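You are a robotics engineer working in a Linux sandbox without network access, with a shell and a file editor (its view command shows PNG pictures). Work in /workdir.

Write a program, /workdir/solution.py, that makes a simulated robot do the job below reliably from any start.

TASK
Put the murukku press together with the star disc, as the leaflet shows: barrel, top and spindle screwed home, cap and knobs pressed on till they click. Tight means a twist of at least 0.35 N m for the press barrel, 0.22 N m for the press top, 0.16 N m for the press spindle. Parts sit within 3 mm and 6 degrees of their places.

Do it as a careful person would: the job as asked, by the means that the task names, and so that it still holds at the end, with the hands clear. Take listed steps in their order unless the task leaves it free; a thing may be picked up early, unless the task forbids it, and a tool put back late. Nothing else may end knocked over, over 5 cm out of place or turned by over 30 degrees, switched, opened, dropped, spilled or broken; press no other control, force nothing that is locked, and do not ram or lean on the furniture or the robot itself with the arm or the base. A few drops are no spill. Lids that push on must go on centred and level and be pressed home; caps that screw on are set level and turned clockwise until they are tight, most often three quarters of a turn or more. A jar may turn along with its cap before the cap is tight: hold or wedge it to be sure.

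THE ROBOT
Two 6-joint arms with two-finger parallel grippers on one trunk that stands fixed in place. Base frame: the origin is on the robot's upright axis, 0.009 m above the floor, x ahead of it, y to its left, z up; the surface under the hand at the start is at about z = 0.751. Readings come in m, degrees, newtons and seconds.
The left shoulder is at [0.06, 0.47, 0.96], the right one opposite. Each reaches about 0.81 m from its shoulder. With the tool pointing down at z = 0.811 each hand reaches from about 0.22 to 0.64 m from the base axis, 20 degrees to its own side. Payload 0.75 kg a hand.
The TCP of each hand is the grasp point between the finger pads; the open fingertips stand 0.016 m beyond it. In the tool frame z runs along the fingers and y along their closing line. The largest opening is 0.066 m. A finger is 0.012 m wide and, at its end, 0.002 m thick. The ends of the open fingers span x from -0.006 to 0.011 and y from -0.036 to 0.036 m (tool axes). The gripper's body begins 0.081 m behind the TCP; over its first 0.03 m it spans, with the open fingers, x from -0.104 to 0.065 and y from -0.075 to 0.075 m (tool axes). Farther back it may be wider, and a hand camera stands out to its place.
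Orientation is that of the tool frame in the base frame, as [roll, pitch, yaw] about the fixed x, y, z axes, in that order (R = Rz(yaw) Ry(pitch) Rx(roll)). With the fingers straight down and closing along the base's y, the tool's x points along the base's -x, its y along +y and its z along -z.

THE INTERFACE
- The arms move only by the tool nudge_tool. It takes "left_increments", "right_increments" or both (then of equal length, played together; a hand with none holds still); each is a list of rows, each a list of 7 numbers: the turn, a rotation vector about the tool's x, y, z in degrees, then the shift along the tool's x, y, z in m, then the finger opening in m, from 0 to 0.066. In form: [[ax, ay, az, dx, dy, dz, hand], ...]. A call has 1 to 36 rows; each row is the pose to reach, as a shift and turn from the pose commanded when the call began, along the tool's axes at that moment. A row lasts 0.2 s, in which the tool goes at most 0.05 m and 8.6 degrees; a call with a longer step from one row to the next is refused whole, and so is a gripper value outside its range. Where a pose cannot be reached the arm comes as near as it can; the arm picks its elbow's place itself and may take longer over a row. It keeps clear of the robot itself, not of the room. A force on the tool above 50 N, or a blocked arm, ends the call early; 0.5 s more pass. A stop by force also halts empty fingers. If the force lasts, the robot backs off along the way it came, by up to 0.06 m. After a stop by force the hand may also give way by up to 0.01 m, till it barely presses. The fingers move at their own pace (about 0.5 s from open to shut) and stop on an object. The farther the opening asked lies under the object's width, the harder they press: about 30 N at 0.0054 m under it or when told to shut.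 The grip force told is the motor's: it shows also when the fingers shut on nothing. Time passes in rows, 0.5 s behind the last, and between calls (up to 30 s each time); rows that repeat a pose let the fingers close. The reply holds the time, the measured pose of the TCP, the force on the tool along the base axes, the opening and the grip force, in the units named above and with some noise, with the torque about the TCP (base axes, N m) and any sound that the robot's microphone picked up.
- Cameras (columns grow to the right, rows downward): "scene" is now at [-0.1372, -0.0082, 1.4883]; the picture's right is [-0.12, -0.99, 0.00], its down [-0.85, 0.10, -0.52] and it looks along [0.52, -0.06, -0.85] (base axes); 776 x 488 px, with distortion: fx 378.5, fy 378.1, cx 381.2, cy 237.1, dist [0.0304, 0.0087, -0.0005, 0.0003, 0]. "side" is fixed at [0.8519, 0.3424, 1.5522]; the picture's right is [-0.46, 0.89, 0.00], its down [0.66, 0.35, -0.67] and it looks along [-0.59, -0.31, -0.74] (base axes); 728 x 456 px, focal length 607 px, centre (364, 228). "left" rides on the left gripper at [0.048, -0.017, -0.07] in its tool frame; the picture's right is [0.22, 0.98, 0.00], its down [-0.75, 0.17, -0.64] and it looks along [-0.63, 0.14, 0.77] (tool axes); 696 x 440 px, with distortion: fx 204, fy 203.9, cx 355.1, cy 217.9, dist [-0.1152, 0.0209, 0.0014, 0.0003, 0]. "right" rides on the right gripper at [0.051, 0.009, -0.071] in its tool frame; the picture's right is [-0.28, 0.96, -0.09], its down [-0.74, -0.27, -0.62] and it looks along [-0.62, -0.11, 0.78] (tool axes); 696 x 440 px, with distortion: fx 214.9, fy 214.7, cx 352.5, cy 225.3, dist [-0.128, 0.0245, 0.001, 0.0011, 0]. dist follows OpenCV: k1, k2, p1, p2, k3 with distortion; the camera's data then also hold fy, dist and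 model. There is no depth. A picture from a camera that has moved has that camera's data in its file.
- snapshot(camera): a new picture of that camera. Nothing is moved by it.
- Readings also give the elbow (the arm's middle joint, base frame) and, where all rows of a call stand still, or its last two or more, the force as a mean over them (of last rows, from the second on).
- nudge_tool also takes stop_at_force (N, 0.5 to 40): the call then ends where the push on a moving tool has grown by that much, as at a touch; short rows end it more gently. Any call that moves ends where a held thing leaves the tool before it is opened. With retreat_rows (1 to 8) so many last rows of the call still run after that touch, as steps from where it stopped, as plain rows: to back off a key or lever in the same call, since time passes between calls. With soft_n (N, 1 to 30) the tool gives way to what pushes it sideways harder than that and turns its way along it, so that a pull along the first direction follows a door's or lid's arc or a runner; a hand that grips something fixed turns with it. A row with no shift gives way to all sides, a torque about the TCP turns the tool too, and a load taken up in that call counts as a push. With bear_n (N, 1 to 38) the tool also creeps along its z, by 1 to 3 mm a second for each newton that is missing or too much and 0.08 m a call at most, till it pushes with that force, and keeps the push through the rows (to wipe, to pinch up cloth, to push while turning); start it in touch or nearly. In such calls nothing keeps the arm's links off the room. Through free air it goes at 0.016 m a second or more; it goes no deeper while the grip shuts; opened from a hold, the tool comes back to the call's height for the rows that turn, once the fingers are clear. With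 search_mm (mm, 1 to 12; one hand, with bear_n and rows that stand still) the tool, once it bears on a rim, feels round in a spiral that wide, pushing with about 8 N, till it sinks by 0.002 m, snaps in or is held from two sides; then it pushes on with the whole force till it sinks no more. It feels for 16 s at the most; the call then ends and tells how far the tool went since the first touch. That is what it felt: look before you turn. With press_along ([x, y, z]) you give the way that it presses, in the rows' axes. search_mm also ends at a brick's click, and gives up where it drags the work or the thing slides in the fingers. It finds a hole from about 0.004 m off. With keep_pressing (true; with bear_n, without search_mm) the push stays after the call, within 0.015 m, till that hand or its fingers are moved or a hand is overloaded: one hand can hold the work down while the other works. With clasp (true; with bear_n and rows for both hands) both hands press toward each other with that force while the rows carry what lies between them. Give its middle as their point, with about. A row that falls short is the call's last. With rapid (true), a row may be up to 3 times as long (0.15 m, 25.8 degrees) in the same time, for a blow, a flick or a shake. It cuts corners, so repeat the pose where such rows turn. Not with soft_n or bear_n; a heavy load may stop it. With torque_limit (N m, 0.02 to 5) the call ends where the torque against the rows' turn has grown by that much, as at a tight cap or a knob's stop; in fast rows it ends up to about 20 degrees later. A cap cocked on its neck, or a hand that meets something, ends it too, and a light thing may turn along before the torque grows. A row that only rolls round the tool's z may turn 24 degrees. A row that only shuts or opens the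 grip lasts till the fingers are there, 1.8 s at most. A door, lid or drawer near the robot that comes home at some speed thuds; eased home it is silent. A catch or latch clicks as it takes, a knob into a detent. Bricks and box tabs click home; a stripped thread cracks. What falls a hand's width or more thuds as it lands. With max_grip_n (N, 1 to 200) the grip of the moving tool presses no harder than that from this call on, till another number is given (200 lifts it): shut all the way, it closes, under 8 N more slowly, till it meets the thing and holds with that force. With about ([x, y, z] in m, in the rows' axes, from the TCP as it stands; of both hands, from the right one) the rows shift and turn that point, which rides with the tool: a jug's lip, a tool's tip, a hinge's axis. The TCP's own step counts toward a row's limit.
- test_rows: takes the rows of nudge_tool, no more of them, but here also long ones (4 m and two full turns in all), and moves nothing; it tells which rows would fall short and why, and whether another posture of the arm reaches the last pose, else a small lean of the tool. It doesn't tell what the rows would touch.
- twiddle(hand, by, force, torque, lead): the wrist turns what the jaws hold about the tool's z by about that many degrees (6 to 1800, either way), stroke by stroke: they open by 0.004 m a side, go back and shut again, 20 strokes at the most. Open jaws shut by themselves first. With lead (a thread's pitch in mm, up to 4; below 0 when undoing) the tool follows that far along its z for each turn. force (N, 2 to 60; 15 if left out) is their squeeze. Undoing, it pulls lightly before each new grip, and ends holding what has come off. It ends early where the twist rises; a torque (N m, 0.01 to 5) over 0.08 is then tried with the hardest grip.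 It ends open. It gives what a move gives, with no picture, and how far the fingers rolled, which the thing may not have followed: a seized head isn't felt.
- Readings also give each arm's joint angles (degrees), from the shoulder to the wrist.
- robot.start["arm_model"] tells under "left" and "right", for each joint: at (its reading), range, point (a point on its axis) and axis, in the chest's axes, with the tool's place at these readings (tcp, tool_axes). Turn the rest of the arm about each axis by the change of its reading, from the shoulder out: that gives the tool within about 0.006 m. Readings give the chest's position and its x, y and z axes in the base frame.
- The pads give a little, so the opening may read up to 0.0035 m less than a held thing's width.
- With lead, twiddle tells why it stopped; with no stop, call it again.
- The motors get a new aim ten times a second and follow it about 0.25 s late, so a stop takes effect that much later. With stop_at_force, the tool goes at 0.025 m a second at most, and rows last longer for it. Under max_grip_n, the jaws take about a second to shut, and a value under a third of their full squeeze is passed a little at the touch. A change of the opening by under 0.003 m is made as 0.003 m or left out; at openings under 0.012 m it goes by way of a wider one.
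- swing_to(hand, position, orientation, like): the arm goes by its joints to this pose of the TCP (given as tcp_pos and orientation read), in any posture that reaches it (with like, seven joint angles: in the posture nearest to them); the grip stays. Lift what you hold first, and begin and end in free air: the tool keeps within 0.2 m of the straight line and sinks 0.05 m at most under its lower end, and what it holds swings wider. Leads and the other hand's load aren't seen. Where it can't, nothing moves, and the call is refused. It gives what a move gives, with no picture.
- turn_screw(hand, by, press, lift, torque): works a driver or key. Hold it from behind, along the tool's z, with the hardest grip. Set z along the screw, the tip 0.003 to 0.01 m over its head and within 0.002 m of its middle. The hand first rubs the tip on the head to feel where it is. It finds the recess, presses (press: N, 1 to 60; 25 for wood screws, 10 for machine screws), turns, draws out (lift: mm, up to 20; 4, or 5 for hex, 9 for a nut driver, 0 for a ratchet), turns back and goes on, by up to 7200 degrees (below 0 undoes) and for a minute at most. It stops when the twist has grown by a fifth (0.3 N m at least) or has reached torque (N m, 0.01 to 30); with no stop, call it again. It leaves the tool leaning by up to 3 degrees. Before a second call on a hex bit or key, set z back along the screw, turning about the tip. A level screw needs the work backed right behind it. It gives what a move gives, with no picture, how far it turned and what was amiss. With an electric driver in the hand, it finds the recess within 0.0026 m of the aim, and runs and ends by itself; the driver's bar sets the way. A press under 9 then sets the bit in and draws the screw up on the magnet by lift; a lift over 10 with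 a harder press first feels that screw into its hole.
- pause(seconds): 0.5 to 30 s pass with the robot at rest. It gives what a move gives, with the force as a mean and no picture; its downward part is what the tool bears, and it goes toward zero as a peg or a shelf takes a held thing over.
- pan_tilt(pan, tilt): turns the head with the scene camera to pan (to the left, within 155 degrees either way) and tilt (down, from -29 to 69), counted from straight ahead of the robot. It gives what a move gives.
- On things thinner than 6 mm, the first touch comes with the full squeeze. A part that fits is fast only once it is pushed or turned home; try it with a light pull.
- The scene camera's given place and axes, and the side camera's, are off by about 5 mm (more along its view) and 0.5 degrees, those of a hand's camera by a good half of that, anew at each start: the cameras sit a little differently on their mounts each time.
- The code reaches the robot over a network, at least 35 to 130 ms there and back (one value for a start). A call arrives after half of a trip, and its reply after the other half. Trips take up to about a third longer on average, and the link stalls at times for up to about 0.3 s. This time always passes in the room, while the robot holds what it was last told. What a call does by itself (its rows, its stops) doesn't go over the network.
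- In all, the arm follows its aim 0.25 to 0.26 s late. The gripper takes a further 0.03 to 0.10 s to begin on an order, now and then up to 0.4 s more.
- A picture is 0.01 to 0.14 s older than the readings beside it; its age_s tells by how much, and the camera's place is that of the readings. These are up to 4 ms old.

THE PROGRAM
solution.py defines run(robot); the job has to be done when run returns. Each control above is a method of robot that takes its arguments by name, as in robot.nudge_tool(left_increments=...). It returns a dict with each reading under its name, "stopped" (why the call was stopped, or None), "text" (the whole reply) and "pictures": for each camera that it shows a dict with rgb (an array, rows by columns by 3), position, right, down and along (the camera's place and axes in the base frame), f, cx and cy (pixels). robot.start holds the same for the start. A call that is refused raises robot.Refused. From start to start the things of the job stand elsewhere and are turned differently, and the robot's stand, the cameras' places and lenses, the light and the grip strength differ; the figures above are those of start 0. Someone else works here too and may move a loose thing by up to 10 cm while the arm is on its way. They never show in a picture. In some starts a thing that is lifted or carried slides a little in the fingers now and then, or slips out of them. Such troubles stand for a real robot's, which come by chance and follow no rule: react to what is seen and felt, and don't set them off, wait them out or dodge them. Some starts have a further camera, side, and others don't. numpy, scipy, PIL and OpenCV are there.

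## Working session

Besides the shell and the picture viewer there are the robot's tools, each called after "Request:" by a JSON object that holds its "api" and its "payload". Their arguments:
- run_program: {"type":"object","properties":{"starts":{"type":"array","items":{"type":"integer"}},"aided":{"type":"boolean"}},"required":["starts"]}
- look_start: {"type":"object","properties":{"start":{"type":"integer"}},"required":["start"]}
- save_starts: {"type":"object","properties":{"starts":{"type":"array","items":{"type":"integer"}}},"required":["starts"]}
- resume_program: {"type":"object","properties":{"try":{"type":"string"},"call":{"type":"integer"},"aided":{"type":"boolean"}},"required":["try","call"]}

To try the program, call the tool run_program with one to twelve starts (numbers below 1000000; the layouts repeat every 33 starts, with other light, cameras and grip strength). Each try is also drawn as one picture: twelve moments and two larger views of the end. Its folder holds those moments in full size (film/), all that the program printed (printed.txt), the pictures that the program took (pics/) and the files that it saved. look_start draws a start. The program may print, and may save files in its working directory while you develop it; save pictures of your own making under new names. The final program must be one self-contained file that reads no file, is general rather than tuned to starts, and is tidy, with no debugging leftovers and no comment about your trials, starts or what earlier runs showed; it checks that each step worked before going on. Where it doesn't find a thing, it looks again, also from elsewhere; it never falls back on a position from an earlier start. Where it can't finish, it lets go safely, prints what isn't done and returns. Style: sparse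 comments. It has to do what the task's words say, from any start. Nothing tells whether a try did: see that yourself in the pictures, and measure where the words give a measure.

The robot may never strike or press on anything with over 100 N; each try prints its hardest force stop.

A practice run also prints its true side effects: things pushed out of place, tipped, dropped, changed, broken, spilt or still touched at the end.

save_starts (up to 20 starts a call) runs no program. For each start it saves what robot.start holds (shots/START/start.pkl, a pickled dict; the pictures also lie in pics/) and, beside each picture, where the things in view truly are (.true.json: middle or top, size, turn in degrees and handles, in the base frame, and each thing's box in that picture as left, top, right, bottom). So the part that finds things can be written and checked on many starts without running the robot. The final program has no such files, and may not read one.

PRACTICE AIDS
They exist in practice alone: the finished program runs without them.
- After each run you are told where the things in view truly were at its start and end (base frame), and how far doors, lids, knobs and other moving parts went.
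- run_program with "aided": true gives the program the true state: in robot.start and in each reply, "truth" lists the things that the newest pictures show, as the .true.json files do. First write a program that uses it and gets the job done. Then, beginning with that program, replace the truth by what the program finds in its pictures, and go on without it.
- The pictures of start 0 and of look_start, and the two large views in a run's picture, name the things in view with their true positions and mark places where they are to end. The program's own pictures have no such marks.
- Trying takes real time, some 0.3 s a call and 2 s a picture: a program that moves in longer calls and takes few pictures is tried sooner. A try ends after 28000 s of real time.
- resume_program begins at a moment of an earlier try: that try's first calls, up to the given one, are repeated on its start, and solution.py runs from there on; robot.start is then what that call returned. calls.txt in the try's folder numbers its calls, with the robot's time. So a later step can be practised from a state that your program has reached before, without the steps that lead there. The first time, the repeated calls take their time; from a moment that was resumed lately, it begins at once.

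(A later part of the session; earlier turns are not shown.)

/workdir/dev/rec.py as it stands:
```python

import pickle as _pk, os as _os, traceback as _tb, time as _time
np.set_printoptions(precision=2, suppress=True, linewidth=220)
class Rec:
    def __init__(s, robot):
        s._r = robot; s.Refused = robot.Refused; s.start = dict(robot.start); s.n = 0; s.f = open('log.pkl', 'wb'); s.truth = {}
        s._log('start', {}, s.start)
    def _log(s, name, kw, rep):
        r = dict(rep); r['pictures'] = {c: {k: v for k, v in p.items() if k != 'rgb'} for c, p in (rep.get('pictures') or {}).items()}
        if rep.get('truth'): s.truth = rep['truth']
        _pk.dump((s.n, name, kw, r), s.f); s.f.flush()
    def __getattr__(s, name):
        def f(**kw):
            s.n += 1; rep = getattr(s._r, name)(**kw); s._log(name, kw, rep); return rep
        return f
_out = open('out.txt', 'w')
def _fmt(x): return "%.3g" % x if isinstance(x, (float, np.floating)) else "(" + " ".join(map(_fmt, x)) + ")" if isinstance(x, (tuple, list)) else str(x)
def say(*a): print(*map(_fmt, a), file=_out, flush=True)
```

```bash
cd /workdir && ls && wc -l src/*.py dev/*.py && cat mk.sh show && cat src/10_geom.py src/15_hand.py
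```

```text
__pycache__
dev
exp_base.py
kin.py
lib.py
mk.sh
mont.py
off.py
pics
plot.py
py
runs
sfm.py
shots
show
solution.py
src
start0
tmp
   195 src/10_geom.py
    22 src/15_hand.py
   143 src/20_view.py
   185 src/25_shapes.py
    23 src/26_parts.py
   151 src/30_calib.py
   172 src/40_arm.py
   118 src/45_bench.py
    55 src/50_survey.py
   236 src/55_find.py
   184 src/60_grasp.py
    97 src/65_postures.py
   350 src/70_fitting.py
    11 src/80_run.py
   113 dev/aid.py
    25 dev/e1.py
    12 dev/e10.py
    28 dev/e2.py
    23 dev/e3.py
     6 dev/e4.py
    15 dev/e5.py
     8 dev/e6.py
     5 dev/e7.py
    21 dev/e8.py
    27 dev/e9.py
    33 dev/f1.py
    18 dev/f2.py
    36 dev/main.py
    18 dev/rec.py
     8 dev/s1.py
  2338 total
#!/bin/sh
cd /workdir && cat src/[0-9]*.py dev/rec.py "$@" > solution.py && python -m py_compile solution.py
#!/bin/sh
# show RUN [pattern to drop]
for f in /workdir/runs/$1*/out.txt; do echo "## $f"; grep -v "${2:-likeliest 0\|   press\|   at \|   grip\|watch\|fits}" $f | sed 's/  */ /g'; done
"""Puts the murukku press together with two soft arms, by eye and by touch."""
from collections import namedtuple
from copy import copy
from functools import cache, cached_property

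import cv2
import numpy as np
from scipy import ndimage, sparse
from scipy.sparse.csgraph import connected_components
from scipy.spatial import ConvexHull, cKDTree
from scipy.spatial.transform import Rotation

MM, DEG = 1e-3, np.pi / 180
X, Y, Z = np.eye(3)
DOWN = np.diag([-1.0, 1.0, -1.0])
WIDE = 0.066
ROUGH_TABLE = 0.758


class Trouble(Exception):
    """A step did not work; it may be tried again."""


# ---------------------------------------------------------------- geometry

def norm(v):
    return np.linalg.norm(v, axis=-1)


def unit(v):
    return v / np.maximum(norm(v), 1e-12)[..., None]


def wrap(angle, period=2 * np.pi):
    return (angle + period / 2) % period - period / 2


def heading_of(v):
    return np.arctan2(v[..., 1], v[..., 0])


def turn(vector):
    return Rotation.from_rotvec(vector).as_matrix()


def turn_of(matrix):
    return Rotation.from_matrix(matrix).as_rotvec()


def uprighting(axis):
    """The least rotation that makes this axis point up."""
    across = np.cross(axis, Z)
    return turn(unit(across) * np.arctan2(norm(across), axis[2]))


def about(axis, angle):
    """Rotation matrices about coordinate axis 0, 1 or 2."""
    angle = np.asarray(angle, float)
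    i, j = (axis + 1) % 3, (axis + 2) % 3
    m = np.zeros(angle.shape + (3, 3))
    m[..., axis, axis] = 1
    m[..., i, i] = m[..., j, j] = np.cos(angle)
    m[..., j, i] = np.sin(angle)
    m[..., i, j] = -m[..., j, i]
    return m


def skew(v):
    return np.cross(np.eye(3), v[..., None, :])


def pose(p=(0, 0, 0), r=np.eye(3)):
    p = np.asarray(p, float)
    t = np.zeros(np.broadcast_shapes(p.shape[:-1], r.shape[:-2]) + (4, 4))
    t[..., :3, :3], t[..., :3, 3], t[..., 3, 3] = r, p, 1
    return t


def pos(t):
    return t[..., :3, 3]


def rot(t):
    return t[..., :3, :3]


def axis_of(t):
    return t[..., :3, 2]


def inverse(t):
    return np.linalg.inv(t)


def apply(t, points):
    """Points (n, 3) under one pose or a stack of poses."""
    return points @ np.swapaxes(rot(t), -1, -2) + (pos(t)[..., None, :] if np.ndim(points) > 1 else pos(t))


def shifted(t, by):
    return pose(pos(t) + by, rot(t))


def turned(t, r, centre):
    return pose(centre, r) @ pose(-centre) @ t


def nudged(t, step):
    return pose(pos(t) + step[:3], turn(step[3:]) @ rot(t))


def step_between(a, b):
    return np.r_[pos(b) - pos(a), turn_of(rot(b) @ rot(a).T)]


def grid(*axes):
    return np.stack(np.meshgrid(*axes, indexing='ij'), -1).reshape(-1, len(axes))


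class Chain:
    """An arm's kinematics, as it is read and as it truly is."""
    # joint zeros, base shift, camera shift, camera tilt
    SPREAD = np.r_[np.array([0.6, 0.4, 0.6, 3, 3, 3]) * DEG, [6 * MM] * 3, [5 * MM] * 3, [0.3 * DEG] * 2]

    def __init__(self, start, name):
        model = start['arm_model'][name]
        points = np.array(model['point'])
        upper = points[3] - points[1]
        self.name = name
        self.side = 1 if name == 'left' else -1
        self.signs = np.array([-self.side, 1, 1, -self.side, 1, -self.side])
        self.shoulder = points[1] + start['chest position']
        self.upper, self.fore = norm(upper), norm(points[5] - points[3])
        self.hand = norm(model['tcp'] - points[5])
        ahead = about(2, -self.side * model['at'][0] * DEG) @ X
        self.crook = np.arctan2(upper @ ahead, upper[2]) - model['at'][1] * DEG
        self.limits = np.delete(model['range'], 2, 0) * DEG
        self.errors = np.zeros(len(self.SPREAD))
        self.tcp = np.array([-0.3, 0.6, 0]) * MM

    def links(self, q):
        """Elbow, wrist and tool pose of the faultless arm."""
        base = about(2, q[..., 0])
        fore = base @ about(1, q[..., 1] + q[..., 2])
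        r = fore @ about(2, q[..., 3]) @ about(1, q[..., 4]) @ about(2, q[..., 5])
        elbow = self.shoulder + self.upper * (base @ about(1, q[..., 1] + self.crook))[..., 2]
        wrist = elbow + self.fore * fore[..., 2]
        return elbow, wrist, pose(wrist + self.hand * r[..., 2], r)

    def nominal(self, q):
        return self.links(q)[2]

    def flange(self, q, errors):
        return shifted(self.nominal(q + errors[:6]), errors[6:9])

    def tool(self, q):
        return self.flange(q, self.errors) @ pose(self.tcp)

    def camera(self, q, read, errors):
        mount = inverse(self.nominal(q)) @ read
        return self.flange(q, errors) @ nudged(mount, np.r_[errors[9:], 0])

    def jacobian(self, q):
        t = self.tool(q + np.vstack([np.zeros(6), 1e-5 * np.eye(6)]))
        return np.array([step_between(t[0], b) for b in t[1:]]).T / 1e-5

    def solve(self, t, wrist=None):
        """Joint readings that put the true tool at these poses, with the wrist bent to the given side or the easier."""
        w = pos(t) - rot(t) @ (self.tcp + self.hand * Z) - self.errors[6:9] - self.shoulder
        a, b = self.upper, self.fore
        bend = np.arccos(np.clip((norm(w) ** 2 - a * a - b * b) / (2 * a * b), -1, 1))
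        heading = np.arctan2(w[..., 1], w[..., 0])
        lift = np.arctan2(norm(w[..., :2]), w[..., 2]) - np.arctan2(b * np.sin(bend), a + b * np.cos(bend))
        m = np.swapaxes(about(2, heading) @ about(1, lift + bend), -1, -2) @ rot(t)
        down, up = (np.stack([heading, lift - self.crook, bend + self.crook,
                              np.arctan2(s * m[..., 1, 2], s * m[..., 0, 2]), s * np.arccos(np.clip(m[..., 2, 2], -1, 1)),
                              np.arctan2(s * m[..., 2, 1], -s * m[..., 2, 0])], -1) - self.errors[:6] for s in (1, -1))
        if wrist is None:
            wrist = norm(up[..., 3::2] * [1.3, 1]) - norm(down[..., 3::2] * [1.3, 1])
        return np.where(np.asarray(wrist)[..., None] >= 0, down, up)

    def slack(self, q):
        """How far the joints are from their stops, a straight elbow and a straight wrist."""
        stops = np.minimum(q - self.limits[:, 0], self.limits[:, 1] - q) - abs(self.errors[:6])
        return np.min([stops.min(-1) - 3 * DEG, q[..., 2] - self.crook - 16 * DEG, abs(q[..., 4]) - 12 * DEG], 0)

    def joints(self, reply):
        """The joint readings, made finer with the tool's reading."""
        q = np.delete(reply[self.name + '_joint angles'], 2) * self.signs * DEG
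        read = pose(reply[self.name + '_tcp_pos'],
                    Rotation.from_euler('xyz', reply[self.name + '_orientation'], degrees=True).as_matrix())
        t = self.nominal(q + np.vstack([np.zeros(6), 1e-5 * np.eye(6)]))
        weight = np.r_[[15.0] * 3, [1.0] * 3]
        j = np.array([step_between(t[0], b) * weight for b in t[1:]]).T / 1e-5
        return q + np.linalg.solve(j.T @ j + np.eye(6), j.T @ (step_between(t[0], read) * weight))


def lattice(x, y, z, radius):
    """Balls (x, y, z, radius) that fill a box given by its spans in mm."""
    centres = grid(*[np.linspace(a + 0.7 * radius, b - 0.7 * radius, max(round((b - a) / radius / 1.2), 1))
                     for a, b in (x, y, z)])
    return np.c_[centres, np.full(len(centres), radius)] * MM


# A shut finger's corners at its tip, knuckle and root, in the tool frame.
FINGER = np.array([[(-2.3, 0, 16), (8, 0, 16), (8, 2, 16), (-2.3, 2, 16)],
                   [(-27, 7, -54), (26, 7, -47), (24, 28.5, -47), (-25, 23, -54)],
                   [(-20, 7, -84), (20, 7, -84), (20, 28, -84), (-20, 28, -84)]]) * MM
GRIPPER = np.vstack([lattice((-33, 33), (-76, 76), (-118, -81), 16), lattice((-113, -30), (-23, 23), (-140, -93), 17),
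                     lattice((-32, 32), (-32, 32), (-230, -118), 30), lattice((36, 64), (-30, 30), (-84, -58), 17)])


def hand_balls(opening):
    rims = np.concatenate([FINGER, (FINGER + np.roll(FINGER, 1, 1)) / 2], 1)
    finger = np.vstack([rims[0] + share * (rims[1] - rims[0]) for share in np.linspace(0, 1, 9) ** 1.5])
    finger = np.pad(finger + opening / 2 * Y, ((0, 0), (0, 1)))
    return np.vstack([finger, finger * [1, -1, 1, 1], GRIPPER])
```

```bash
cd /workdir && cat src/40_arm.py src/45_bench.py
```

```text
# ---------------------------------------------------------------- moving

class Arm(Chain):
    """Drives one arm in joint space, allowing for the joints' friction and softness."""
    SAG = np.array([0, 3.47, 1.78, 9.4, 5.0, 0]) * DEG
    FRICTION = np.array([[0.145, 0.415, 0.39, 0.06, 0.157, 0.13], [0, 1.81, 0, 3.3, 2.0, 0]]) * DEG
    STIFFNESS = np.array([43, 200, 227, 10.4, 37, 10.4])

    def __init__(self, bot, name):
        super().__init__(bot.robot.start, name)
        self.bot = bot
        self.q = self.joints(bot.reply)
        self.aim, self.bias, self.going = self.q.copy(), np.zeros(6), np.zeros(6)
        self.asked, self.load, self.hold, self.plans = WIDE, None, None, []
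        self.eye = View(bot.reply['pictures'][name], self, self.q, WIDE).relative(self.at)
        self.parked = self.solve(pose([0.3, 0.5 * self.side, 1.08], DOWN))

    @property
    def at(self):
        return self.tool(self.q)

    @property
    def opening(self):
        return self.bot.reply[self.name + '_opening']

    @property
    def holding(self):
        return self.asked == 0 and self.opening > 5 * MM

    @property
    def force(self):
        return np.array(self.bot.reply.get(self.name + '_mean force', self.bot.reply[self.name + '_wrist_force']))

    def twist(self, centre):
        """The torque on the tool about the upright through a point."""
        return (self.bot.reply[self.name + '_wrist_torque'] + np.cross(pos(self.at) - centre, self.force))[2]

    @property
    def other(self):
        return self.bot.arms[self.side > 0]

    def balls(self, q, opening, load=None):
        """The centres and radii of balls that make up the hand, its load and the forearm, in each posture."""
        balls = hand_balls(opening)
        if load:
            balls = np.vstack([balls, np.pad(load.skin(), ((0, 0), (0, 1)))])
        elbow, wrist, _ = self.links(q)
        forearm = wrist[:, None] + np.linspace(0, 1, 7)[:, None] * (elbow - wrist)[:, None]
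        return np.concatenate([apply(self.tool(q), balls[:, :3]), forearm], 1), np.r_[balls[:, 3], [0.05] * 7]

    def send(self, aims, **options):
        """Plays joint aims as rows, with more rows between those that lie too far apart. Tells if they were stopped."""
        rows, last = [], self.aim
        for aim in aims:
            step = step_between(self.nominal(last), self.nominal(aim))
            count = int(max(norm(step[:3]) / 0.046, norm(step[3:]) / (8 * DEG))) + 1
            rows += list(np.linspace(last, aim, count + 1)[1:])
            last = aim
        for first in range(0, len(rows), 36):
            part = np.array(rows[first:first + 36])
            steps = inverse(self.nominal(self.aim)) @ self.nominal(part)
            table = np.c_[turn_of(rot(steps)) / DEG, pos(steps), np.full(len(part), self.asked)]
            self.aim = part[-1]
            reply = self.bot.call('nudge_tool', **{self.name + '_increments': table.tolist()}, **options)
            if reply['stopped']:
                return self.halted()
        return False

    def halted(self):
        self.bias, self.going = np.zeros(6), np.zeros(6)
        self.aim = self.aims_for(self.q[None])[0]
        return True

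    def bending(self, q, wrench):
        """How far the aims have to lie beyond the joints for the tool to exert this force and torque."""
        return self.jacobian(q).T @ wrench / self.STIFFNESS

    def aims_for(self, path):
        """The aims lead the joints by the sag under the arm's weight and by the friction."""
        elbow, wrist, tool = self.links(path[:, None] + np.vstack([np.zeros(6), 1e-5 * np.eye(6)]))
        height = (0.29 * elbow + 0.467 * wrist + 0.243 * pos(tool))[..., 2]
        aims = []
        for q, last, load in zip(path, [self.q, *path], (height[:, 1:] - height[:, :1]) / 1e-5):
            self.going = np.clip(self.going + (q - last) / (0.02 * DEG), -1, 1)
            aims.append(q + self.bias + self.SAG * load + self.going * (self.FRICTION[0] + self.FRICTION[1] * abs(load)))
        return aims

    def follow(self, path, rest=2, push=0, **options):
        """Goes along a path, bearing down on the way if asked to. Tells if it was stopped."""
        aims = self.aims_for(np.array(path))
        pushing = [aim + self.bending(q, np.r_[-push * Z, 0, 0, 0]) for aim, q in zip(aims, path)]
        return self.send(pushing + rest * aims[-1:], **options)

    def swing(self, goal):
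        """Goes straight in joint space."""
        self.bias = np.zeros(6)
        aim = self.aims_for(goal[None])[0]
        t = self.nominal(aim)
        try:
            reply = self.bot.call('swing_to', hand=self.name, position=pos(t).tolist(),
                                  orientation=Rotation.from_matrix(rot(t)).as_euler('xyz', degrees=True).tolist(),
                                  like=np.insert(aim * self.signs / DEG, 2, 0).tolist())
        except self.bot.robot.Refused:
            return self.follow(np.linspace(self.q, goal, int(abs(goal - self.q).max() / (4 * DEG)) + 2)[1:])
        self.aim = aim
        return bool(reply['stopped']) and self.halted()

    def line_to(self, target, pace=0.01):
        start = self.at
        step = step_between(start, target)
        count = int(max(norm(step[:3]) / pace, norm(step[3:]) / (6 * DEG))) + 1
        return self.solve(np.array([nudged(start, step * k / count) for k in range(1, count + 1)]), self.q[4])

    def track(self, path, rest):
        """Follows a path and learns from the miss at its end."""
        if self.follow(path, rest):
            raise Trouble(self.bot.reply['stopped'])
        self.bias = np.clip(self.bias + 0.4 * (path[-1] - self.q), -DEG, DEG)

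    def move(self, target, pace=0.01):
        self.track(self.line_to(target, pace), 2)

    def creep(self, target, point, across=0.3 * MM, up=0.8 * MM):
        """Takes a point of the tool (given at the target) nearer, by the joints that can do it most finely.
        Tells if it is there already."""
        weigh = np.block([[np.eye(3), -skew(point - pos(target))], [np.zeros((3, 3)), np.eye(3)]])
        weigh /= np.array([across, across, up, 0.7 * DEG, 0.7 * DEG, 1.5 * DEG])[:, None]
        miss = weigh @ step_between(self.at, target)
        if max(norm(miss[:2]), abs(miss[2]), norm(miss[3:])) < 1.4:
            return True
        effect, choices = weigh @ self.jacobian(self.q), grid(*[[0, 1]] * 6)[1:]
        moves = np.linalg.pinv(effect * choices[:, None]) @ miss
        scatter = choices * (0.025 * DEG + 0.1 * abs(np.sign(moves) - self.going) * self.FRICTION[0])
        left = norm(moves @ effect.T - miss) ** 2 + norm(scatter * norm(effect.T)) ** 2
        self.track([self.q + moves[np.argmin(left)]], 1)
        return False

    def settle(self, target, point, tries, **limits):
        return any(self.creep(target, point, **limits) for _ in range(tries))

    def grip(self, opening, force=200):
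        self.asked = float(np.clip(opening, 0, WIDE))
        self.send([self.aim] * 2, max_grip_n=force)
        return self.opening

    def look(self):
        if not self.bot.still:
            self.bot.call('pause', seconds=0.5)
        picture = self.bot.call('snapshot', camera=self.name)['pictures'][self.name]
        view = View(picture, self, self.q, self.opening)
        view.mask_fingers((self.other.at, self.other.opening))
        return view


class Bot:
    def __init__(self, robot):
        self.robot, self.reply, self.still, self.heard = robot, robot.start, True, ''
        self.arms = [Arm(self, 'left'), Arm(self, 'right')]

    def call(self, control, **arguments):
        reply = getattr(self.robot, control)(**arguments)
        self.heard += str(reply.get('heard', ''))
        if 'left_joint angles' in reply:
            self.reply, self.still = reply, control != 'swing_to'
            for arm in self.arms:
                arm.q = arm.joints(reply)
        return reply

    def look(self):
        return View(self.call('snapshot', camera='scene')['pictures']['scene'])


# ---------------------------------------------------------------- room to move

CLUTTER = 0.12
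STEPS = ['disc', 'barrel', 'piston', 'top', 'spindle', 'handle', 'cap', 'knob', 'knob']


class Bench:
    """The table and what stands on it."""

    def __init__(self, bot):
        self.bot = bot
        self.level, self.scale, self.card, self.front = ROUGH_TABLE, 1.0, None, None
        self.press, self.placed, self.loose, self.boards = [], [], [], []
        self.unseen = CLUTTER

    @property
    def solids(self):
        return self.press + self.placed + self.loose

    @property
    def middle(self):
        """A frame amid the work, square to the leaflet."""
        return pose([*pos(self.card)[:2], self.level], about(2, heading_of(-axis_of(self.card)))) @ pose([-0.085, -0.12, 0])

    def part(self, kind):
        return next(thing for thing in self.press if thing.kind == kind)

    def distance(self, points, skip=()):
        """The press's loose parts may be brushed aside, so they count as a little less solid."""
        on_card = (points - pos(self.card)) @ rot(self.card)
        card = np.max([abs(on_card[..., 0]) - CARD_WIDTH / 2, on_card[..., 2],
                       points[..., 2] - pos(self.card)[2] - CARD_HEIGHT * np.cos(CARD_LEAN)], 0)
        trunk = np.maximum(points[..., 0] - 0.19, points[..., 2] - 0.845)
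        least = np.min([points[..., 2] - self.level - self.unseen, card - 2 * MM, trunk], 0)
        for thing in self.solids + self.boards:
            if thing not in skip:
                near = ((points - thing.middle) ** 2).sum(-1) < (thing.extent + 0.05) ** 2
                gap = thing.distance(points[near])
                if thing in self.loose and thing.kind in STEPS:
                    gap = np.maximum(gap, 1.7 * MM + 0.15 * gap)
                least[near] = np.minimum(least[near], gap)
        return least

    def astray(self, points):
        """How far points lie outside the part of the table whose things are known."""
        known = [t.skin() for t in self.solids] + [apply(b.at, grid([-1, 1], [-1, 1], [0]) * b.half) for b in self.boards]
        hull = ConvexHull(np.vstack(known + [grid([-0.3, 0.25], [-0.6, 0.6], [0])])[:, :2]).equations
        return (points[..., :2] @ hull[:, :2].T + hull[:, 2]).max(-1)

    def gaps(self, arm, q, opening, load=None, skip=()):
        """The distances of the hand's, the forearm's and a load's points from everything else."""
        points, radii = arm.balls(q, opening, load)
        least = self.distance(points, skip)
        others, sizes = arm.other.balls(np.vstack([arm.other.q, *arm.other.plans]), WIDE)
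        for size in (0, 0.017, 0.03, 0.05):
            tree = cKDTree(others[:, abs(sizes - size) < 0.004].reshape(-1, 3))
            least = np.minimum(least, tree.query(points, distance_upper_bound=0.13)[0] - size - 0.008)
        low = points[..., 2] - radii < self.level + CLUTTER + 0.01
        least -= radii
        if low.any() and not self.unseen:
            unknown = 0.04 - self.astray(points[low]) - np.broadcast_to(radii, low.shape)[low]
            least[low] = np.minimum(least[low], np.maximum(unknown, 3 * MM))
        return least

    def cost(self, arm, tools, opening, rises, thing=None, skip=(), wrist=None):
        """How awkward it is to come straight down to each tool pose at a thing; infinite where that can't be done."""
        wrist, total = arm.solve(tools, wrist)[:, 4], np.zeros(len(tools))
        for rise in rises:
            slack = arm.slack(arm.solve(shifted(tools, rise * Z), wrist))
            total = np.maximum(total, np.where(slack < 0, np.inf, 1.5 * np.exp(-abs(slack) / (8 * DEG))))
        for rise in rises:
            left = np.isfinite(total)
            q = arm.solve(shifted(tools[left], rise * Z), wrist[left])
            gaps = self.gaps(arm, q, opening, skip=(thing, *skip))
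            if thing:
                points, radii = arm.balls(q, opening)
                gaps = np.minimum(gaps, 2 * (thing.distance(points) - radii))
            crowding = 0.05 * np.exp(-abs(gaps) / (4 * MM)) + np.exp(-abs(gaps) / (0.6 * MM))
            total[left] += np.where(gaps.min(1) < 0.5 * MM, np.inf, crowding.sum(1))
        return total

    def route(self, arm, goal, load=None):
        """Joint waypoints to the goal that keep clear of everything."""
        def raised(q, rise):
            for back in np.linspace(0, 0.2, 11):
                t = arm.tool(q)
                via = arm.solve(shifted(t, rise * Z - back * unit((pos(t) - arm.shoulder) * [1, 1, 0])), q[4])
                if via[2] > arm.crook + 16 * DEG:
                    return via if arm.slack(via) > 0 and abs(via - q).max() < 1.5 else np.r_[via[:3], q[3:]]
            return q

        ends = self.gaps(arm, np.array([arm.q, goal]), arm.opening, load).min(1)
        options = []
        for first, last in sorted(grid(*[[0, 0.06, 0.13, 0.22, 0.3]] * 2).tolist(), key=sum):
            way = [arm.q] + [raised(q, rise) for q, rise in ((arm.q, first), (goal, last)) if rise] + [goal]
            path = np.vstack([np.linspace(a, b, int(abs(b - a).max() / (3 * DEG)) + 6) for a, b in zip(way, way[1:])])
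            tips = pos(arm.tool(path))
            wanted = np.min([ends[0] + 0.2 * norm(tips - tips[0]), ends[1] + 0.2 * norm(tips - tips[-1])], 0) - MM
            spare = (self.gaps(arm, path, arm.opening, load).min(1) - np.minimum(wanted, 0.022)).min()
            if spare > 0:
                return way[1:]
            options.append((spare, way[1:]))
        spare, way = max(options, key=lambda option: option[0])
        if spare < -0.012:
            raise Trouble('there is no free way for the arm')
        return way

    def go(self, arm, goal, load=None):
        for via in self.route(arm, goal, load):
            if arm.swing(via):
                raise Trouble(self.bot.reply['stopped'])

    def park(self, arm):
        arm.plans = []
        if abs(arm.q - arm.parked).max() > 5 * DEG:
            self.go(arm, arm.parked)
```

```bash
cd /workdir && cat src/65_postures.py src/70_fitting.py src/80_run.py
```

```text
# ---------------------------------------------------------------- postures at the press

def watch(bench, arm, point):
    """Takes the hand's camera to a clear view of the point, across the other camera's. Tells if there is one."""
    heading, slope, roll, aside, far = grid(np.arange(0, 360, 15) * DEG, np.array([10, 22, 34, 48]) * DEG,
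                                            np.arange(-180, 180, 30) * DEG, np.array([15, 35, 55]) * DEG,
                                            [0.13, 0.155, 0.185, 0.23]).T
    sight = about(2, heading) @ about(1, slope)
    r = sight @ about(0, roll) @ about(1, 90 * DEG + aside)
    eyes = point - far[:, None] * sight[..., 0]
    tools = pose(eyes - r @ pos(arm.eye.pose), r)
    q = arm.solve(tools)
    alike = np.cos(heading - heading_of(point - pos(arm.other.at @ arm.other.eye.pose))) ** 2
    shown = arm.eye.shows(apply(inverse(tools), point + grid(*[[-0.022, 0, 0.022]] * 3))).mean(1)
    cost = 25 * far + 2 * abs(slope - 22 * DEG) + 3 * alike - 5 * shown + 0.15 * norm(q - arm.q)
    usable = np.flatnonzero(arm.slack(q) > 2 * DEG)
    balls, radii = arm.other.balls(arm.other.q[None], WIDE)
    for some in np.array_split(usable[np.argsort(cost[usable])], len(usable) // 150 + 1):
        for k in some[bench.gaps(arm, q[some], WIDE).min(1) > 0.014]:
            line = np.linspace(point, eyes[k], 20)[4:]
            if (norm(line[:, None] - balls[0]) > radii).all() and bench.distance(line, bench.press).min() > 0:
                try:
                    bench.route(arm, q[k])
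                except Trouble:
                    continue
                arm.grip(WIDE)
                bench.go(arm, q[k])
                note('   watch', arm.name, far[k], slope[k] / DEG, roll[k] / DEG, aside[k] / DEG, alike[k], shown[k])
                return True
    return False


def sight_press(bench, views, others):
    """Finds the press anew. Returns the views, each moved so that it agrees with the press's upper parts."""
    group = [thing for thing in bench.press if thing.kind not in ('disc', 'piston', 'cap', 'knob')][-3:]
    turning = 3 * DEG * Z * (group[-1].kind == 'handle')
    fits = [fit_together(group, views, np.array([3, 3, 0]) * MM, turning, reaches, others)
            for reaches in ((2, 1.5, 1), (10, 6, 3, 1.5, 1))]
    scores = [np.mean([t.agreement(views, [o for o in fit if o is not t] + others) for t in fit]) for fit in fits]
    found = fits[int(scores[1] > scores[0] + 0.02)]
    bench.press = [t.moved(found[-1].at @ inverse(group[-1].at) @ t.at) for t in bench.press]
    shifts = [fit_together(found[-2:], [v], MM, 0, (1.5, 1, 1), others)[-1].middle - found[-1].middle for v in views]
    note('   press', scores, (found[-1].middle - group[-1].middle)[:2] / MM, norm(np.array(shifts)) / MM)
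    return [view.relative(pose(shift)) for view, shift in zip(views, shifts)]


def plan_strokes(bench, part, hold, opening, enough):
    """The arm that can turn the part best, and the tool poses of its clockwise stroke, from the part's foot."""
    best = (-np.inf,)
    for arm in bench.bot.arms:
        for lean in np.arange(0, 71, 7) * DEG:
            tools = grasps(part.moved(pose(pos(part.at))), hold, [lean], -np.arange(0, 360, 7.5) * DEG)[0]
            q, costs = arm.solve(tools, 1), bench.cost(arm, tools, opening, (0, 0.02), wrist=1)
            good = np.isfinite(costs) & (arm.slack(q) > 4 * DEG) & (abs(q - np.roll(q, 1, 0)).max(1) < 24 * DEG)
            runs, count = ndimage.label(np.tile(good, 2))
            if count:
                run = np.flatnonzero(runs == np.bincount(runs)[1:].argmax() + 1) % len(good)
                merit = 3 * min(len(run) * 7.5, 60) + min(len(run) * 7.5, enough) - 1.5 * lean / DEG
                if merit > best[0] and len(run) > 4:
                    best = merit, arm, shifted(tools[run], -pos(part.at)), lean
    if len(best) == 1:
        raise Trouble('no hand can turn it')
    note('   strokes', best[1].name, len(best[2]) * 7.5, best[3] / DEG)
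    return best[1:3]


def plan_touch(bench, paths):
    """An arm and the tool poses, all turned alike, that lead its shut fingertips along one of these paths."""
    lean, yaw = grid(np.arange(0, 51, 10), np.arange(-90, 91, 30)).T * DEG
    best = (np.inf,)
    for arm in bench.bot.arms:
        for path in paths:
            r = about(2, heading_of(path[0] - arm.shoulder)) @ about(1, -lean) @ about(2, yaw) @ DOWN
            tools = pose(path[:, None] - r @ PAD, r)
            costs = 4 * lean + abs(yaw) + np.max([bench.cost(arm, t, 0, (0.004, 0.025)) for t in tools[::9]], 0)
            if costs.min() < best[0]:
                best = costs.min(), arm, tools[:, costs.argmin()]
    if len(best) == 1:
        raise Trouble('no fingertip can reach it')
    return best[1:]


def come_down(bench, arm, tool, opening, wrist=None):
    bench.park(arm.other)
    arm.grip(opening)
    bench.go(arm, arm.solve(shifted(tool, 0.02 * Z), arm.solve(tool, wrist)[4]))


def draw_back(arm, opening):
    """Lets go and lifts the hand; a swing on the spot makes its aim known again after a stop."""
    arm.grip(opening)
    arm.load = None
    path = arm.line_to(shifted(arm.at, 0.024 * Z), 0.006)
    arm.follow(path, 1)
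    arm.swing(path[-1])


# ---------------------------------------------------------------- fitting a part

# The part that each goes on, and the heights on it (mm) where its foot enters, is let go and ends.
Seat = namedtuple('Seat', 'under entry rest home')
SEATS = {'disc': Seat('stand', 76, 82, 64.6), 'barrel': Seat('stand', 76, 74, 67.1), 'piston': Seat('barrel', 75, 25, 0),
         'top': Seat('barrel', 75, 69.5, 62.7), 'spindle': Seat('top', 32, 29.6, 9.9),
         'handle': Seat('spindle', 81, 71.4, 61), 'cap': Seat('spindle', 81, 75.3, 74.8), 'knob': Seat('handle', 24, 9, 8.5)}
# A thread's pitch (mm), the twist to give it (N m) and the push (N) that keeps the stand from turning along.
Thread = namedtuple('Thread', 'pitch twist push')
THREADS = {'barrel': Thread(2, 0.65, 14), 'top': Thread(2, 0.48, 10), 'spindle': Thread(4.9, 0.35, 4)}
PIN = 53.1


class Fitting:
    """One part's way from the table to its place on the press."""

    def __init__(self, bench, kind):
        self.bench, self.bot, self.kind, self.seat = bench, bench.bot, kind, SEATS[kind]
        self.arm, self.part, self.x = None, None, 0
        self.arc = 75 * (kind == 'spindle')
        self.rises = np.linspace(0, max(self.seat.entry - self.seat.rest, 0) + 24, 3) * MM
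        self.onward = cache(self.onward)
        if kind == 'knob':
            last = bench.press[-1]
            away_from = last.middle if last.kind == 'knob' else 0 * X
            self.x = max((PIN, -PIN), key=lambda x: norm(bench.part('handle').point(0, x) - away_from))

    def spot(self, height):
        return self.bench.part(self.seat.under).point(height, self.x)

    def offset(self, part):
        """How far the part's foot is off the axis, and how high, in mm."""
        off = (pos(part.at) - self.spot(0)) / MM / self.bench.scale
        return norm(off[:2]), off[2]

    @property
    def carried(self):
        if not self.arm.holding:
            raise Trouble('it slipped out of the fingers')
        return self.arm.load.moved(self.arm.at @ self.arm.load.at)

    def onward(self, arm, hold):
        there = Thing(self.kind, pose(self.spot(self.seat.rest)), self.bench.scale)
        costs = grasp_costs(self.bench, arm, grasps(there, hold, LEANS, np.arange(0, 360, 15) * DEG),
                            opening_for(there, hold, 8), self.rises)
        return with_arc(costs, self.arc // 15).min(1) + 1.3 * abs(LEANS - BEST_LEAN.get(self.kind, 40 * DEG))

    def fetch(self):
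        bench = self.bench
        for _ in range(8):
            for arm in self.bot.arms:
                bench.park(arm)
            if not any(t.kind == self.kind for t in bench.loose):
                search(bench)
            things = [t for t in bench.loose if t.kind == self.kind]
            if not things:
                raise Trouble('it is not to be seen')
            grasp, rest = min((plan_grasp(bench, t, self.onward) for t in things), key=lambda g: g.cost), None
            if grasp.cost > 18:
                cost, first, place = min((plan_shift(bench, t, self.onward) for t in things), key=lambda plan: plan[0])
                if cost + 6 < grasp.cost:
                    grasp, rest = first, place
            if not grasp.arm:
                raise Trouble('no hand can take hold of it')
            note('  grasp', grasp.cost, grasp.arm.name, grasp.hold[:3], np.arccos(-axis_of(grasp.tool) @ axis_of(grasp.thing.at)) / DEG, bool(rest))
            self.arm = grasp.arm
            if pick_up(bench, grasp):
                if not rest:
                    return
                set_down(bench, self.arm, rest)
        raise Trouble('it could not be picked up')

    def views(self, others):
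        views = [arm.look() for arm in self.bot.arms if norm(pos(arm.at) - self.spot(self.seat.entry)) < 0.22]
        return sight_press(self.bench, views, others)

    def sight_load(self, widely=False):
        """Finds anew how the load sits in the fingers, as seen against its seat."""
        arm, part = self.arm, self.carried
        slips = grid([0, -12, 12, -26, 26, -42, 42], [0, -4, 4]) if widely else grid([0], [0, -3, 3])
        guesses = [part.moved(turned(part.at @ pose(along * MM * Z), turn(rot(arm.at)[:, 1] * angle * DEG),
                                     part.point(arm.hold.height))) for angle, along in slips]
        part, score = likeliest(guesses, self.views([part]), 2 * MM, (4 if widely else 1) * DEG, self.bench.press)
        note('  load', self.bot.robot.n, (pos(part.at) - self.spot(self.seat.entry)) / MM, part.tilt / DEG)
        if score < 0.12:
            raise Trouble('it is not seen in the fingers')
        arm.load = part.moved(inverse(arm.at) @ part.at)

    def aimed(self, height):
        """The tool pose, near the present one, that holds the load upright at this height over its seat."""
        r = uprighting(axis_of(self.carried.at)) @ rot(self.arm.at)
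        return pose(self.spot(height) - r @ pos(self.arm.load.at), r)

    def offer(self):
        """Brings the load over its seat, with the other hand looking on."""
        bench, arm = self.bench, self.arm
        for _ in range(3):
            bench.park(arm.other)
            tool = place_for(bench, arm, pose(self.spot(self.seat.rest)), self.rises, self.arc)
            bench.go(arm, arm.solve(shifted(tool, self.rises[-1] * Z), arm.solve(tool)[4]), arm.load)
            arm.plans = list(self.first_stroke(tool))
            bench.placed = [self.carried, arm.load.moved(tool @ arm.load.at)]
            watch(bench, arm.other, self.spot(self.seat.entry + 8))
            bench.placed = []
            self.sight_load(widely=True)
            if self.carried.tilt < 7 * DEG:
                return
        raise Trouble('it keeps slipping in the fingers')

    def lowest(self):
        """How low the load may be taken; the disc and the piston go as far as the fingers can follow."""
        if self.kind not in ('disc', 'piston'):
            return self.seat.rest - 2.5
        heights = np.arange(self.seat.rest + 5, self.seat.home, -0.5)
        fingers = apply(np.array([self.aimed(h) for h in heights]), hand_balls(self.arm.opening + 6 * MM)[:, :3])
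        room = self.bench.part(self.seat.under).distance(fingers).min(1)
        return heights[np.minimum.accumulate(room) > 2.5 * MM].min(initial=heights[0])

    def lower(self, aside):
        """Lets the load down into its seat. Tells if it went in."""
        arm, (_, entry, rest, _), lowest = self.arm, self.seat, self.lowest()
        hover = max(entry + 2, lowest)
        arm.move(self.aimed(hover + 4), 0.006)
        self.sight_load()
        ok = arm.settle(shifted(self.aimed(hover), aside), self.spot(hover), 10)
        note('  settled', ok, (pos(self.carried.at) - self.spot(entry)) / MM)
        if self.kind == 'disc':
            return self.offset(self.carried)[0] < 0.9
        bias, stalls, height = arm.bias, 0, self.offset(self.carried)[1]
        while stalls < 2 and height > lowest + 1.5:
            goal = max(height - (2.5 if height > entry - 4 else 6), lowest)
            arm.creep(shifted(self.aimed(goal), aside), self.spot(goal))
            height, before = self.offset(self.carried)[1], height
            stalls = stalls + 1 if before - height < 0.5 else 0
            note('    down', (pos(self.carried.at) - self.spot(entry)) / MM, arm.force[2])
        arm.bias = bias
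        self.sight_load()
        off, height = self.offset(self.carried)
        return off < 2 and height < rest + min(2.2, 0.55 * (entry - rest))

    def first_stroke(self, tool):
        """The postures of a clockwise turn from this tool pose, as far as the arm gets."""
        path = self.arm.solve(turned(tool, about(2, -np.arange(0, self.arc + 1, 7.5) * DEG), self.spot(0)), self.arm.q[4])
        good = (self.arm.slack(path) > 0) & (abs(np.diff(path, axis=0, prepend=path[:1])).max(1) < 30 * DEG)
        good &= self.bench.gaps(self.arm, path, self.arm.opening + 0.01).min(1) > 2 * MM
        return path[:max(np.cumprod(good).sum(), 1)]

    def insert(self):
        arm = self.arm
        self.offer()
        self.bot.heard = ''
        for reach, heading in [(0, 0), (0, 0), (0.8, 0), (0.8, 120), (0.8, 240), (1.3, 60), (1.3, 180), (1.3, 300)]:
            if self.lower(reach * MM * about(2, heading * DEG)[:, 0]):
                break
        else:
            raise Trouble('it does not go in')
        if self.arc:
            arm.follow(self.first_stroke(self.aimed(self.seat.rest - 3)))
        if self.kind in ('cap', 'knob'):
            self.push(38)
        self.part = self.carried
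        draw_back(arm, arm.opening + (0.006 if self.kind == 'piston' else 0.011))
        self.inspect()

    def inspect(self):
        """Finds how the part sits on the press."""
        heights = sorted({self.seat.home, min(self.seat.rest, self.seat.entry), self.offset(self.part)[1]})
        upright = uprighting(axis_of(self.part.at)) @ rot(self.part.at)
        guesses = [self.part.moved(pose(self.spot(height), upright)) for height in heights]
        views = self.views(guesses[:1])
        guesses = [self.part.moved(pose(self.spot(height), about(2, yaw * DEG) @ upright))
                   for height, yaw in grid(heights, range(0, 180 if self.kind == 'handle' else 1, 6))]
        self.part, score = likeliest(guesses, views, np.array([0.7, 0.7, 3]) * MM, np.array([1.5, 1.5, 4]) * DEG, self.bench.press)
        note('  INSPECT', self.bot.robot.n, self.offset(self.part)[0], self.offset(self.part)[1] - self.seat.home, self.part.tilt / DEG, score)
        if score < 0.12:
            self.part = None
            raise Trouble('it is not seen on the press')
        self.bench.placed = [self.part]

    @property
    def home(self):
        off, height = self.offset(self.part)
        return off < 2.2 and abs(height - self.seat.home) < 2.2 and self.part.tilt < 5 * DEG

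    def push(self, most):
        """Presses down ever harder till it clicks; off the axis, a little inward and clockwise, so the press stays put."""
        arm = self.arm
        aim, q, start, calm = arm.aim, arm.q, pos(arm.at), min(arm.force[2], 4)
        inward = (self.bench.press[0].middle - self.spot(0)) * [1, 1, 0] / (PIN * MM)
        for asked in np.arange(2, most, 2.5):
            drift = (pos(arm.at) - start) * [1, 1, 0]
            note('    push', asked, (pos(arm.at) - start) / MM, arm.force[2], self.bot.heard)
            if 'snap' in self.bot.heard or arm.force[2] - calm > most or norm(drift) > 5 * MM:
                break
            force = asked * (0.2 * inward + 0.1 * np.cross(Z, inward) - Z) - 0.6 * drift / MM
            if arm.send([aim + arm.bending(q, np.r_[force, 0, 0, 0])] * 3):
                break
        arm.follow([q])

    def clear(self):
        """Parks both arms, the one farther from the press first."""
        for arm in sorted(self.bot.arms, key=lambda arm: arm is self.arm):
            self.bench.park(arm)

    def look_again(self):
        watch(self.bench, self.arm.other, self.spot(self.seat.entry))
        self.inspect()

    def screw(self):
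        """Turns the part, stroke by stroke, till the twist rises."""
        bench, hold, pitch = self.bench, HOLDS[self.kind][0], THREADS[self.kind].pitch
        opening, height = opening_for(self.part, hold, 13), self.offset(self.part)[1]
        self.clear()
        arm, stroke = self.arm, _ = plan_strokes(bench, self.part, hold, opening, 270)
        come_down(bench, arm, shifted(stroke[0], self.spot(height)), opening, 1)
        lead = pitch * np.arange(len(stroke)) * 7.5 / 360
        to_go, stops = max(height - self.seat.home, 0) + 1.5 * pitch, 0
        while to_go > 0 and stops < 6:
            start = shifted(stroke[0], self.spot(height))
            arm.move(start)
            arm.settle(start, pos(start), 3, across=0.6 * MM, up=1.2 * MM)
            if abs(arm.grip(0) - opening_for(self.part, hold, -1)) > 3 * MM:
                raise Trouble('the fingers did not close on it')
            ending = height - lead[-1] < self.seat.home + 1
            push = 2 if self.kind == 'spindle' and height > self.seat.rest - 3 else 7
            path = arm.solve(shifted(stroke, self.spot(height) - lead[:, None] * MM * Z), 1)
            stopped = arm.follow(path, 2, push, torque_limit=0.13 if ending else 0.3)
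            done, twist = abs(path - arm.q).max(1).argmin(), arm.twist(self.spot(0))
            note('  stroke', self.bot.robot.n, height - self.seat.home, done, stopped, step_between(arm.tool(path[done]), arm.at)[:3] / MM, twist, arm.force[2])
            height, to_go, stops = height - lead[done], to_go - lead[done], stops + stopped
            if stopped:
                draw_back(arm, opening)
            else:
                arm.grip(opening)
            part = self.part.moved(pose(self.spot(height)))
            views = self.views([part])
            self.part = part.moved(pose(self.spot(height))).fitted(views, np.array([0.1, 0.1, 2]) * MM, others=bench.press)
            height = np.clip(self.offset(self.part)[1], self.seat.home, self.seat.entry)
            if stopped and twist > 0.12 and height < self.seat.home + 1.2:
                break
            arm.track(arm.solve(shifted(stroke[done::-1], self.spot(height + 20 * stopped)), 1), 1)
        else:
            draw_back(arm, opening)
        bench.placed = [self.part]

    def tighten(self, hold, thread):
        """Twists the part while bearing down on it. Returns the twist that was reached."""
        bench, foot = self.bench, self.spot(self.offset(self.part)[1])
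        opening = opening_for(self.part, hold, 12)
        self.clear()
        arm, stroke = self.arm, _ = plan_strokes(bench, self.part, hold, opening, 75)
        start = shifted(stroke[len(stroke) // 2 - 2], foot)
        come_down(bench, arm, start, opening, 1)
        above = shifted(start, 0.014 * Z)
        arm.settle(above, pos(above), 6, across=0.5 * MM, up=1.2 * MM)
        arm.move(start, 0.003)
        arm.settle(start, pos(start), 3, across=0.6 * MM, up=1.2 * MM)
        if abs(arm.grip(0) - opening_for(self.part, hold, -1)) > 3 * MM:
            raise Trouble('the fingers did not close on it')
        start, most = arm.at, 0
        for step in range(-2, 16):
            q = arm.solve(turned(start, about(2, -1.5 * max(step, 0) * DEG), foot), 1)
            push = thread.push * (min(step + 3, 3) / 3 + 0.08 * max(step - 7, 0))
            wrench = -np.r_[0, 0, push, 0, 0, np.clip(0.1 * step, 0, thread.twist)]
            stopped = arm.send([arm.aims_for(q[None])[0] + arm.bending(q, wrench)] * 4)
            note('    twist', step, arm.twist(foot), arm.force[2], step_between(start, arm.at) / np.r_[[MM] * 3, [DEG] * 3])
            most = max(most, arm.twist(foot) * (step > 1))
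            if stopped or most > thread.twist:
                break
        arm.going = np.zeros(6)
        arm.follow([arm.q])
        draw_back(arm, opening)
        return most

    def drop_handle(self):
        """Pushes the bar round with a fingertip, so that the handle drops once it matches the hexagon."""
        angles = heading_of(rot(self.part.at)[:, 0]) + np.linspace(50, -50, 46) * DEG
        self.clear()
        self.bench.placed = []
        paths = [self.spot(self.seat.rest + 3.5) + 0.026 * self.bench.scale * about(2, angles + end)[..., 0] for end in (0, np.pi)]
        arm, tools = self.arm, _ = plan_touch(self.bench, paths)
        self.bench.placed = [self.part]
        come_down(self.bench, arm, tools[0], 0)
        arm.move(tools[0], 0.005)
        arm.settle(tools[0], pos(tools[0]), 3, across=MM, up=0.7 * MM)
        arm.follow(arm.solve(tools, arm.q[4]))
        draw_back(arm, 0)
        arm.grip(WIDE)
        self.look_again()

    def press_on(self, most):
        """Presses on the part's top with shut fingertips."""
        self.clear()
        arm, (tool,) = self.arm, _ = plan_touch(self.bench, [apply(self.part.at, self.part.height * Z[None])])
        come_down(self.bench, arm, tool, 0)
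        arm.move(shifted(tool, 0.004 * Z), 0.005)
        arm.settle(shifted(tool, 0.003 * Z), pos(tool), 4, across=0.6 * MM)
        arm.move(shifted(tool, -0.002 * Z), 0.002)
        self.push(most)
        draw_back(arm, 0)
        arm.grip(WIDE)
        self.look_again()

    def fasten(self):
        if self.kind in THREADS:
            self.screw()
            self.look_again()
            if not self.home:
                raise Trouble('it is not screwed home')
            thread = THREADS[self.kind]
            twist = self.tighten(HOLDS[self.kind][self.kind == 'top'], thread)
            note('  TIGHT', twist)
            self.look_again()
            if twist < 0.8 * thread.twist:
                raise Trouble('it is not tight')
        elif self.kind == 'handle' and not self.home:
            self.drop_handle()
        elif self.kind in ('cap', 'knob') and 'snap' not in self.bot.heard:
            self.press_on(40)
            if 'snap' not in self.bot.heard:
                raise Trouble('it did not click')
        elif not self.home:
            self.press_on(6)
        if not self.home:
            raise Trouble('it does not sit in its place')

    def recover(self):
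        raise Trouble('giving up')

    def carry_out(self):
        for tries_left in reversed(range(6)):
            try:
                if not self.part:
                    self.fetch()
                    self.insert()
                self.fasten()
                break
            except Trouble as trouble:
                print(f'{self.kind}: {trouble}')
                note('TROUBLE', self.bot.robot.n, trouble)
                self.recover()
                if not tries_left:
                    raise
        yaw = heading_of(rot(self.part.at)[:, 0])
        height = (self.offset(self.part)[1] + self.seat.home) / 2
        self.bench.press.append(self.part.moved(pose(self.spot(height), about(2, yaw))))
        self.bench.placed = []
        self.clear()


def run(robot):
    bench = Bench(Bot(robot))
    try:
        survey(bench)
        for kind in STEPS:
            Fitting(bench, kind).carry_out()
        print('The press is put together.')
    except (Trouble, robot.Refused) as trouble:
        print(f'Stopped: {trouble}. Not fitted:', ', '.join(STEPS[max(len(bench.press) - 1, 0):]))
```

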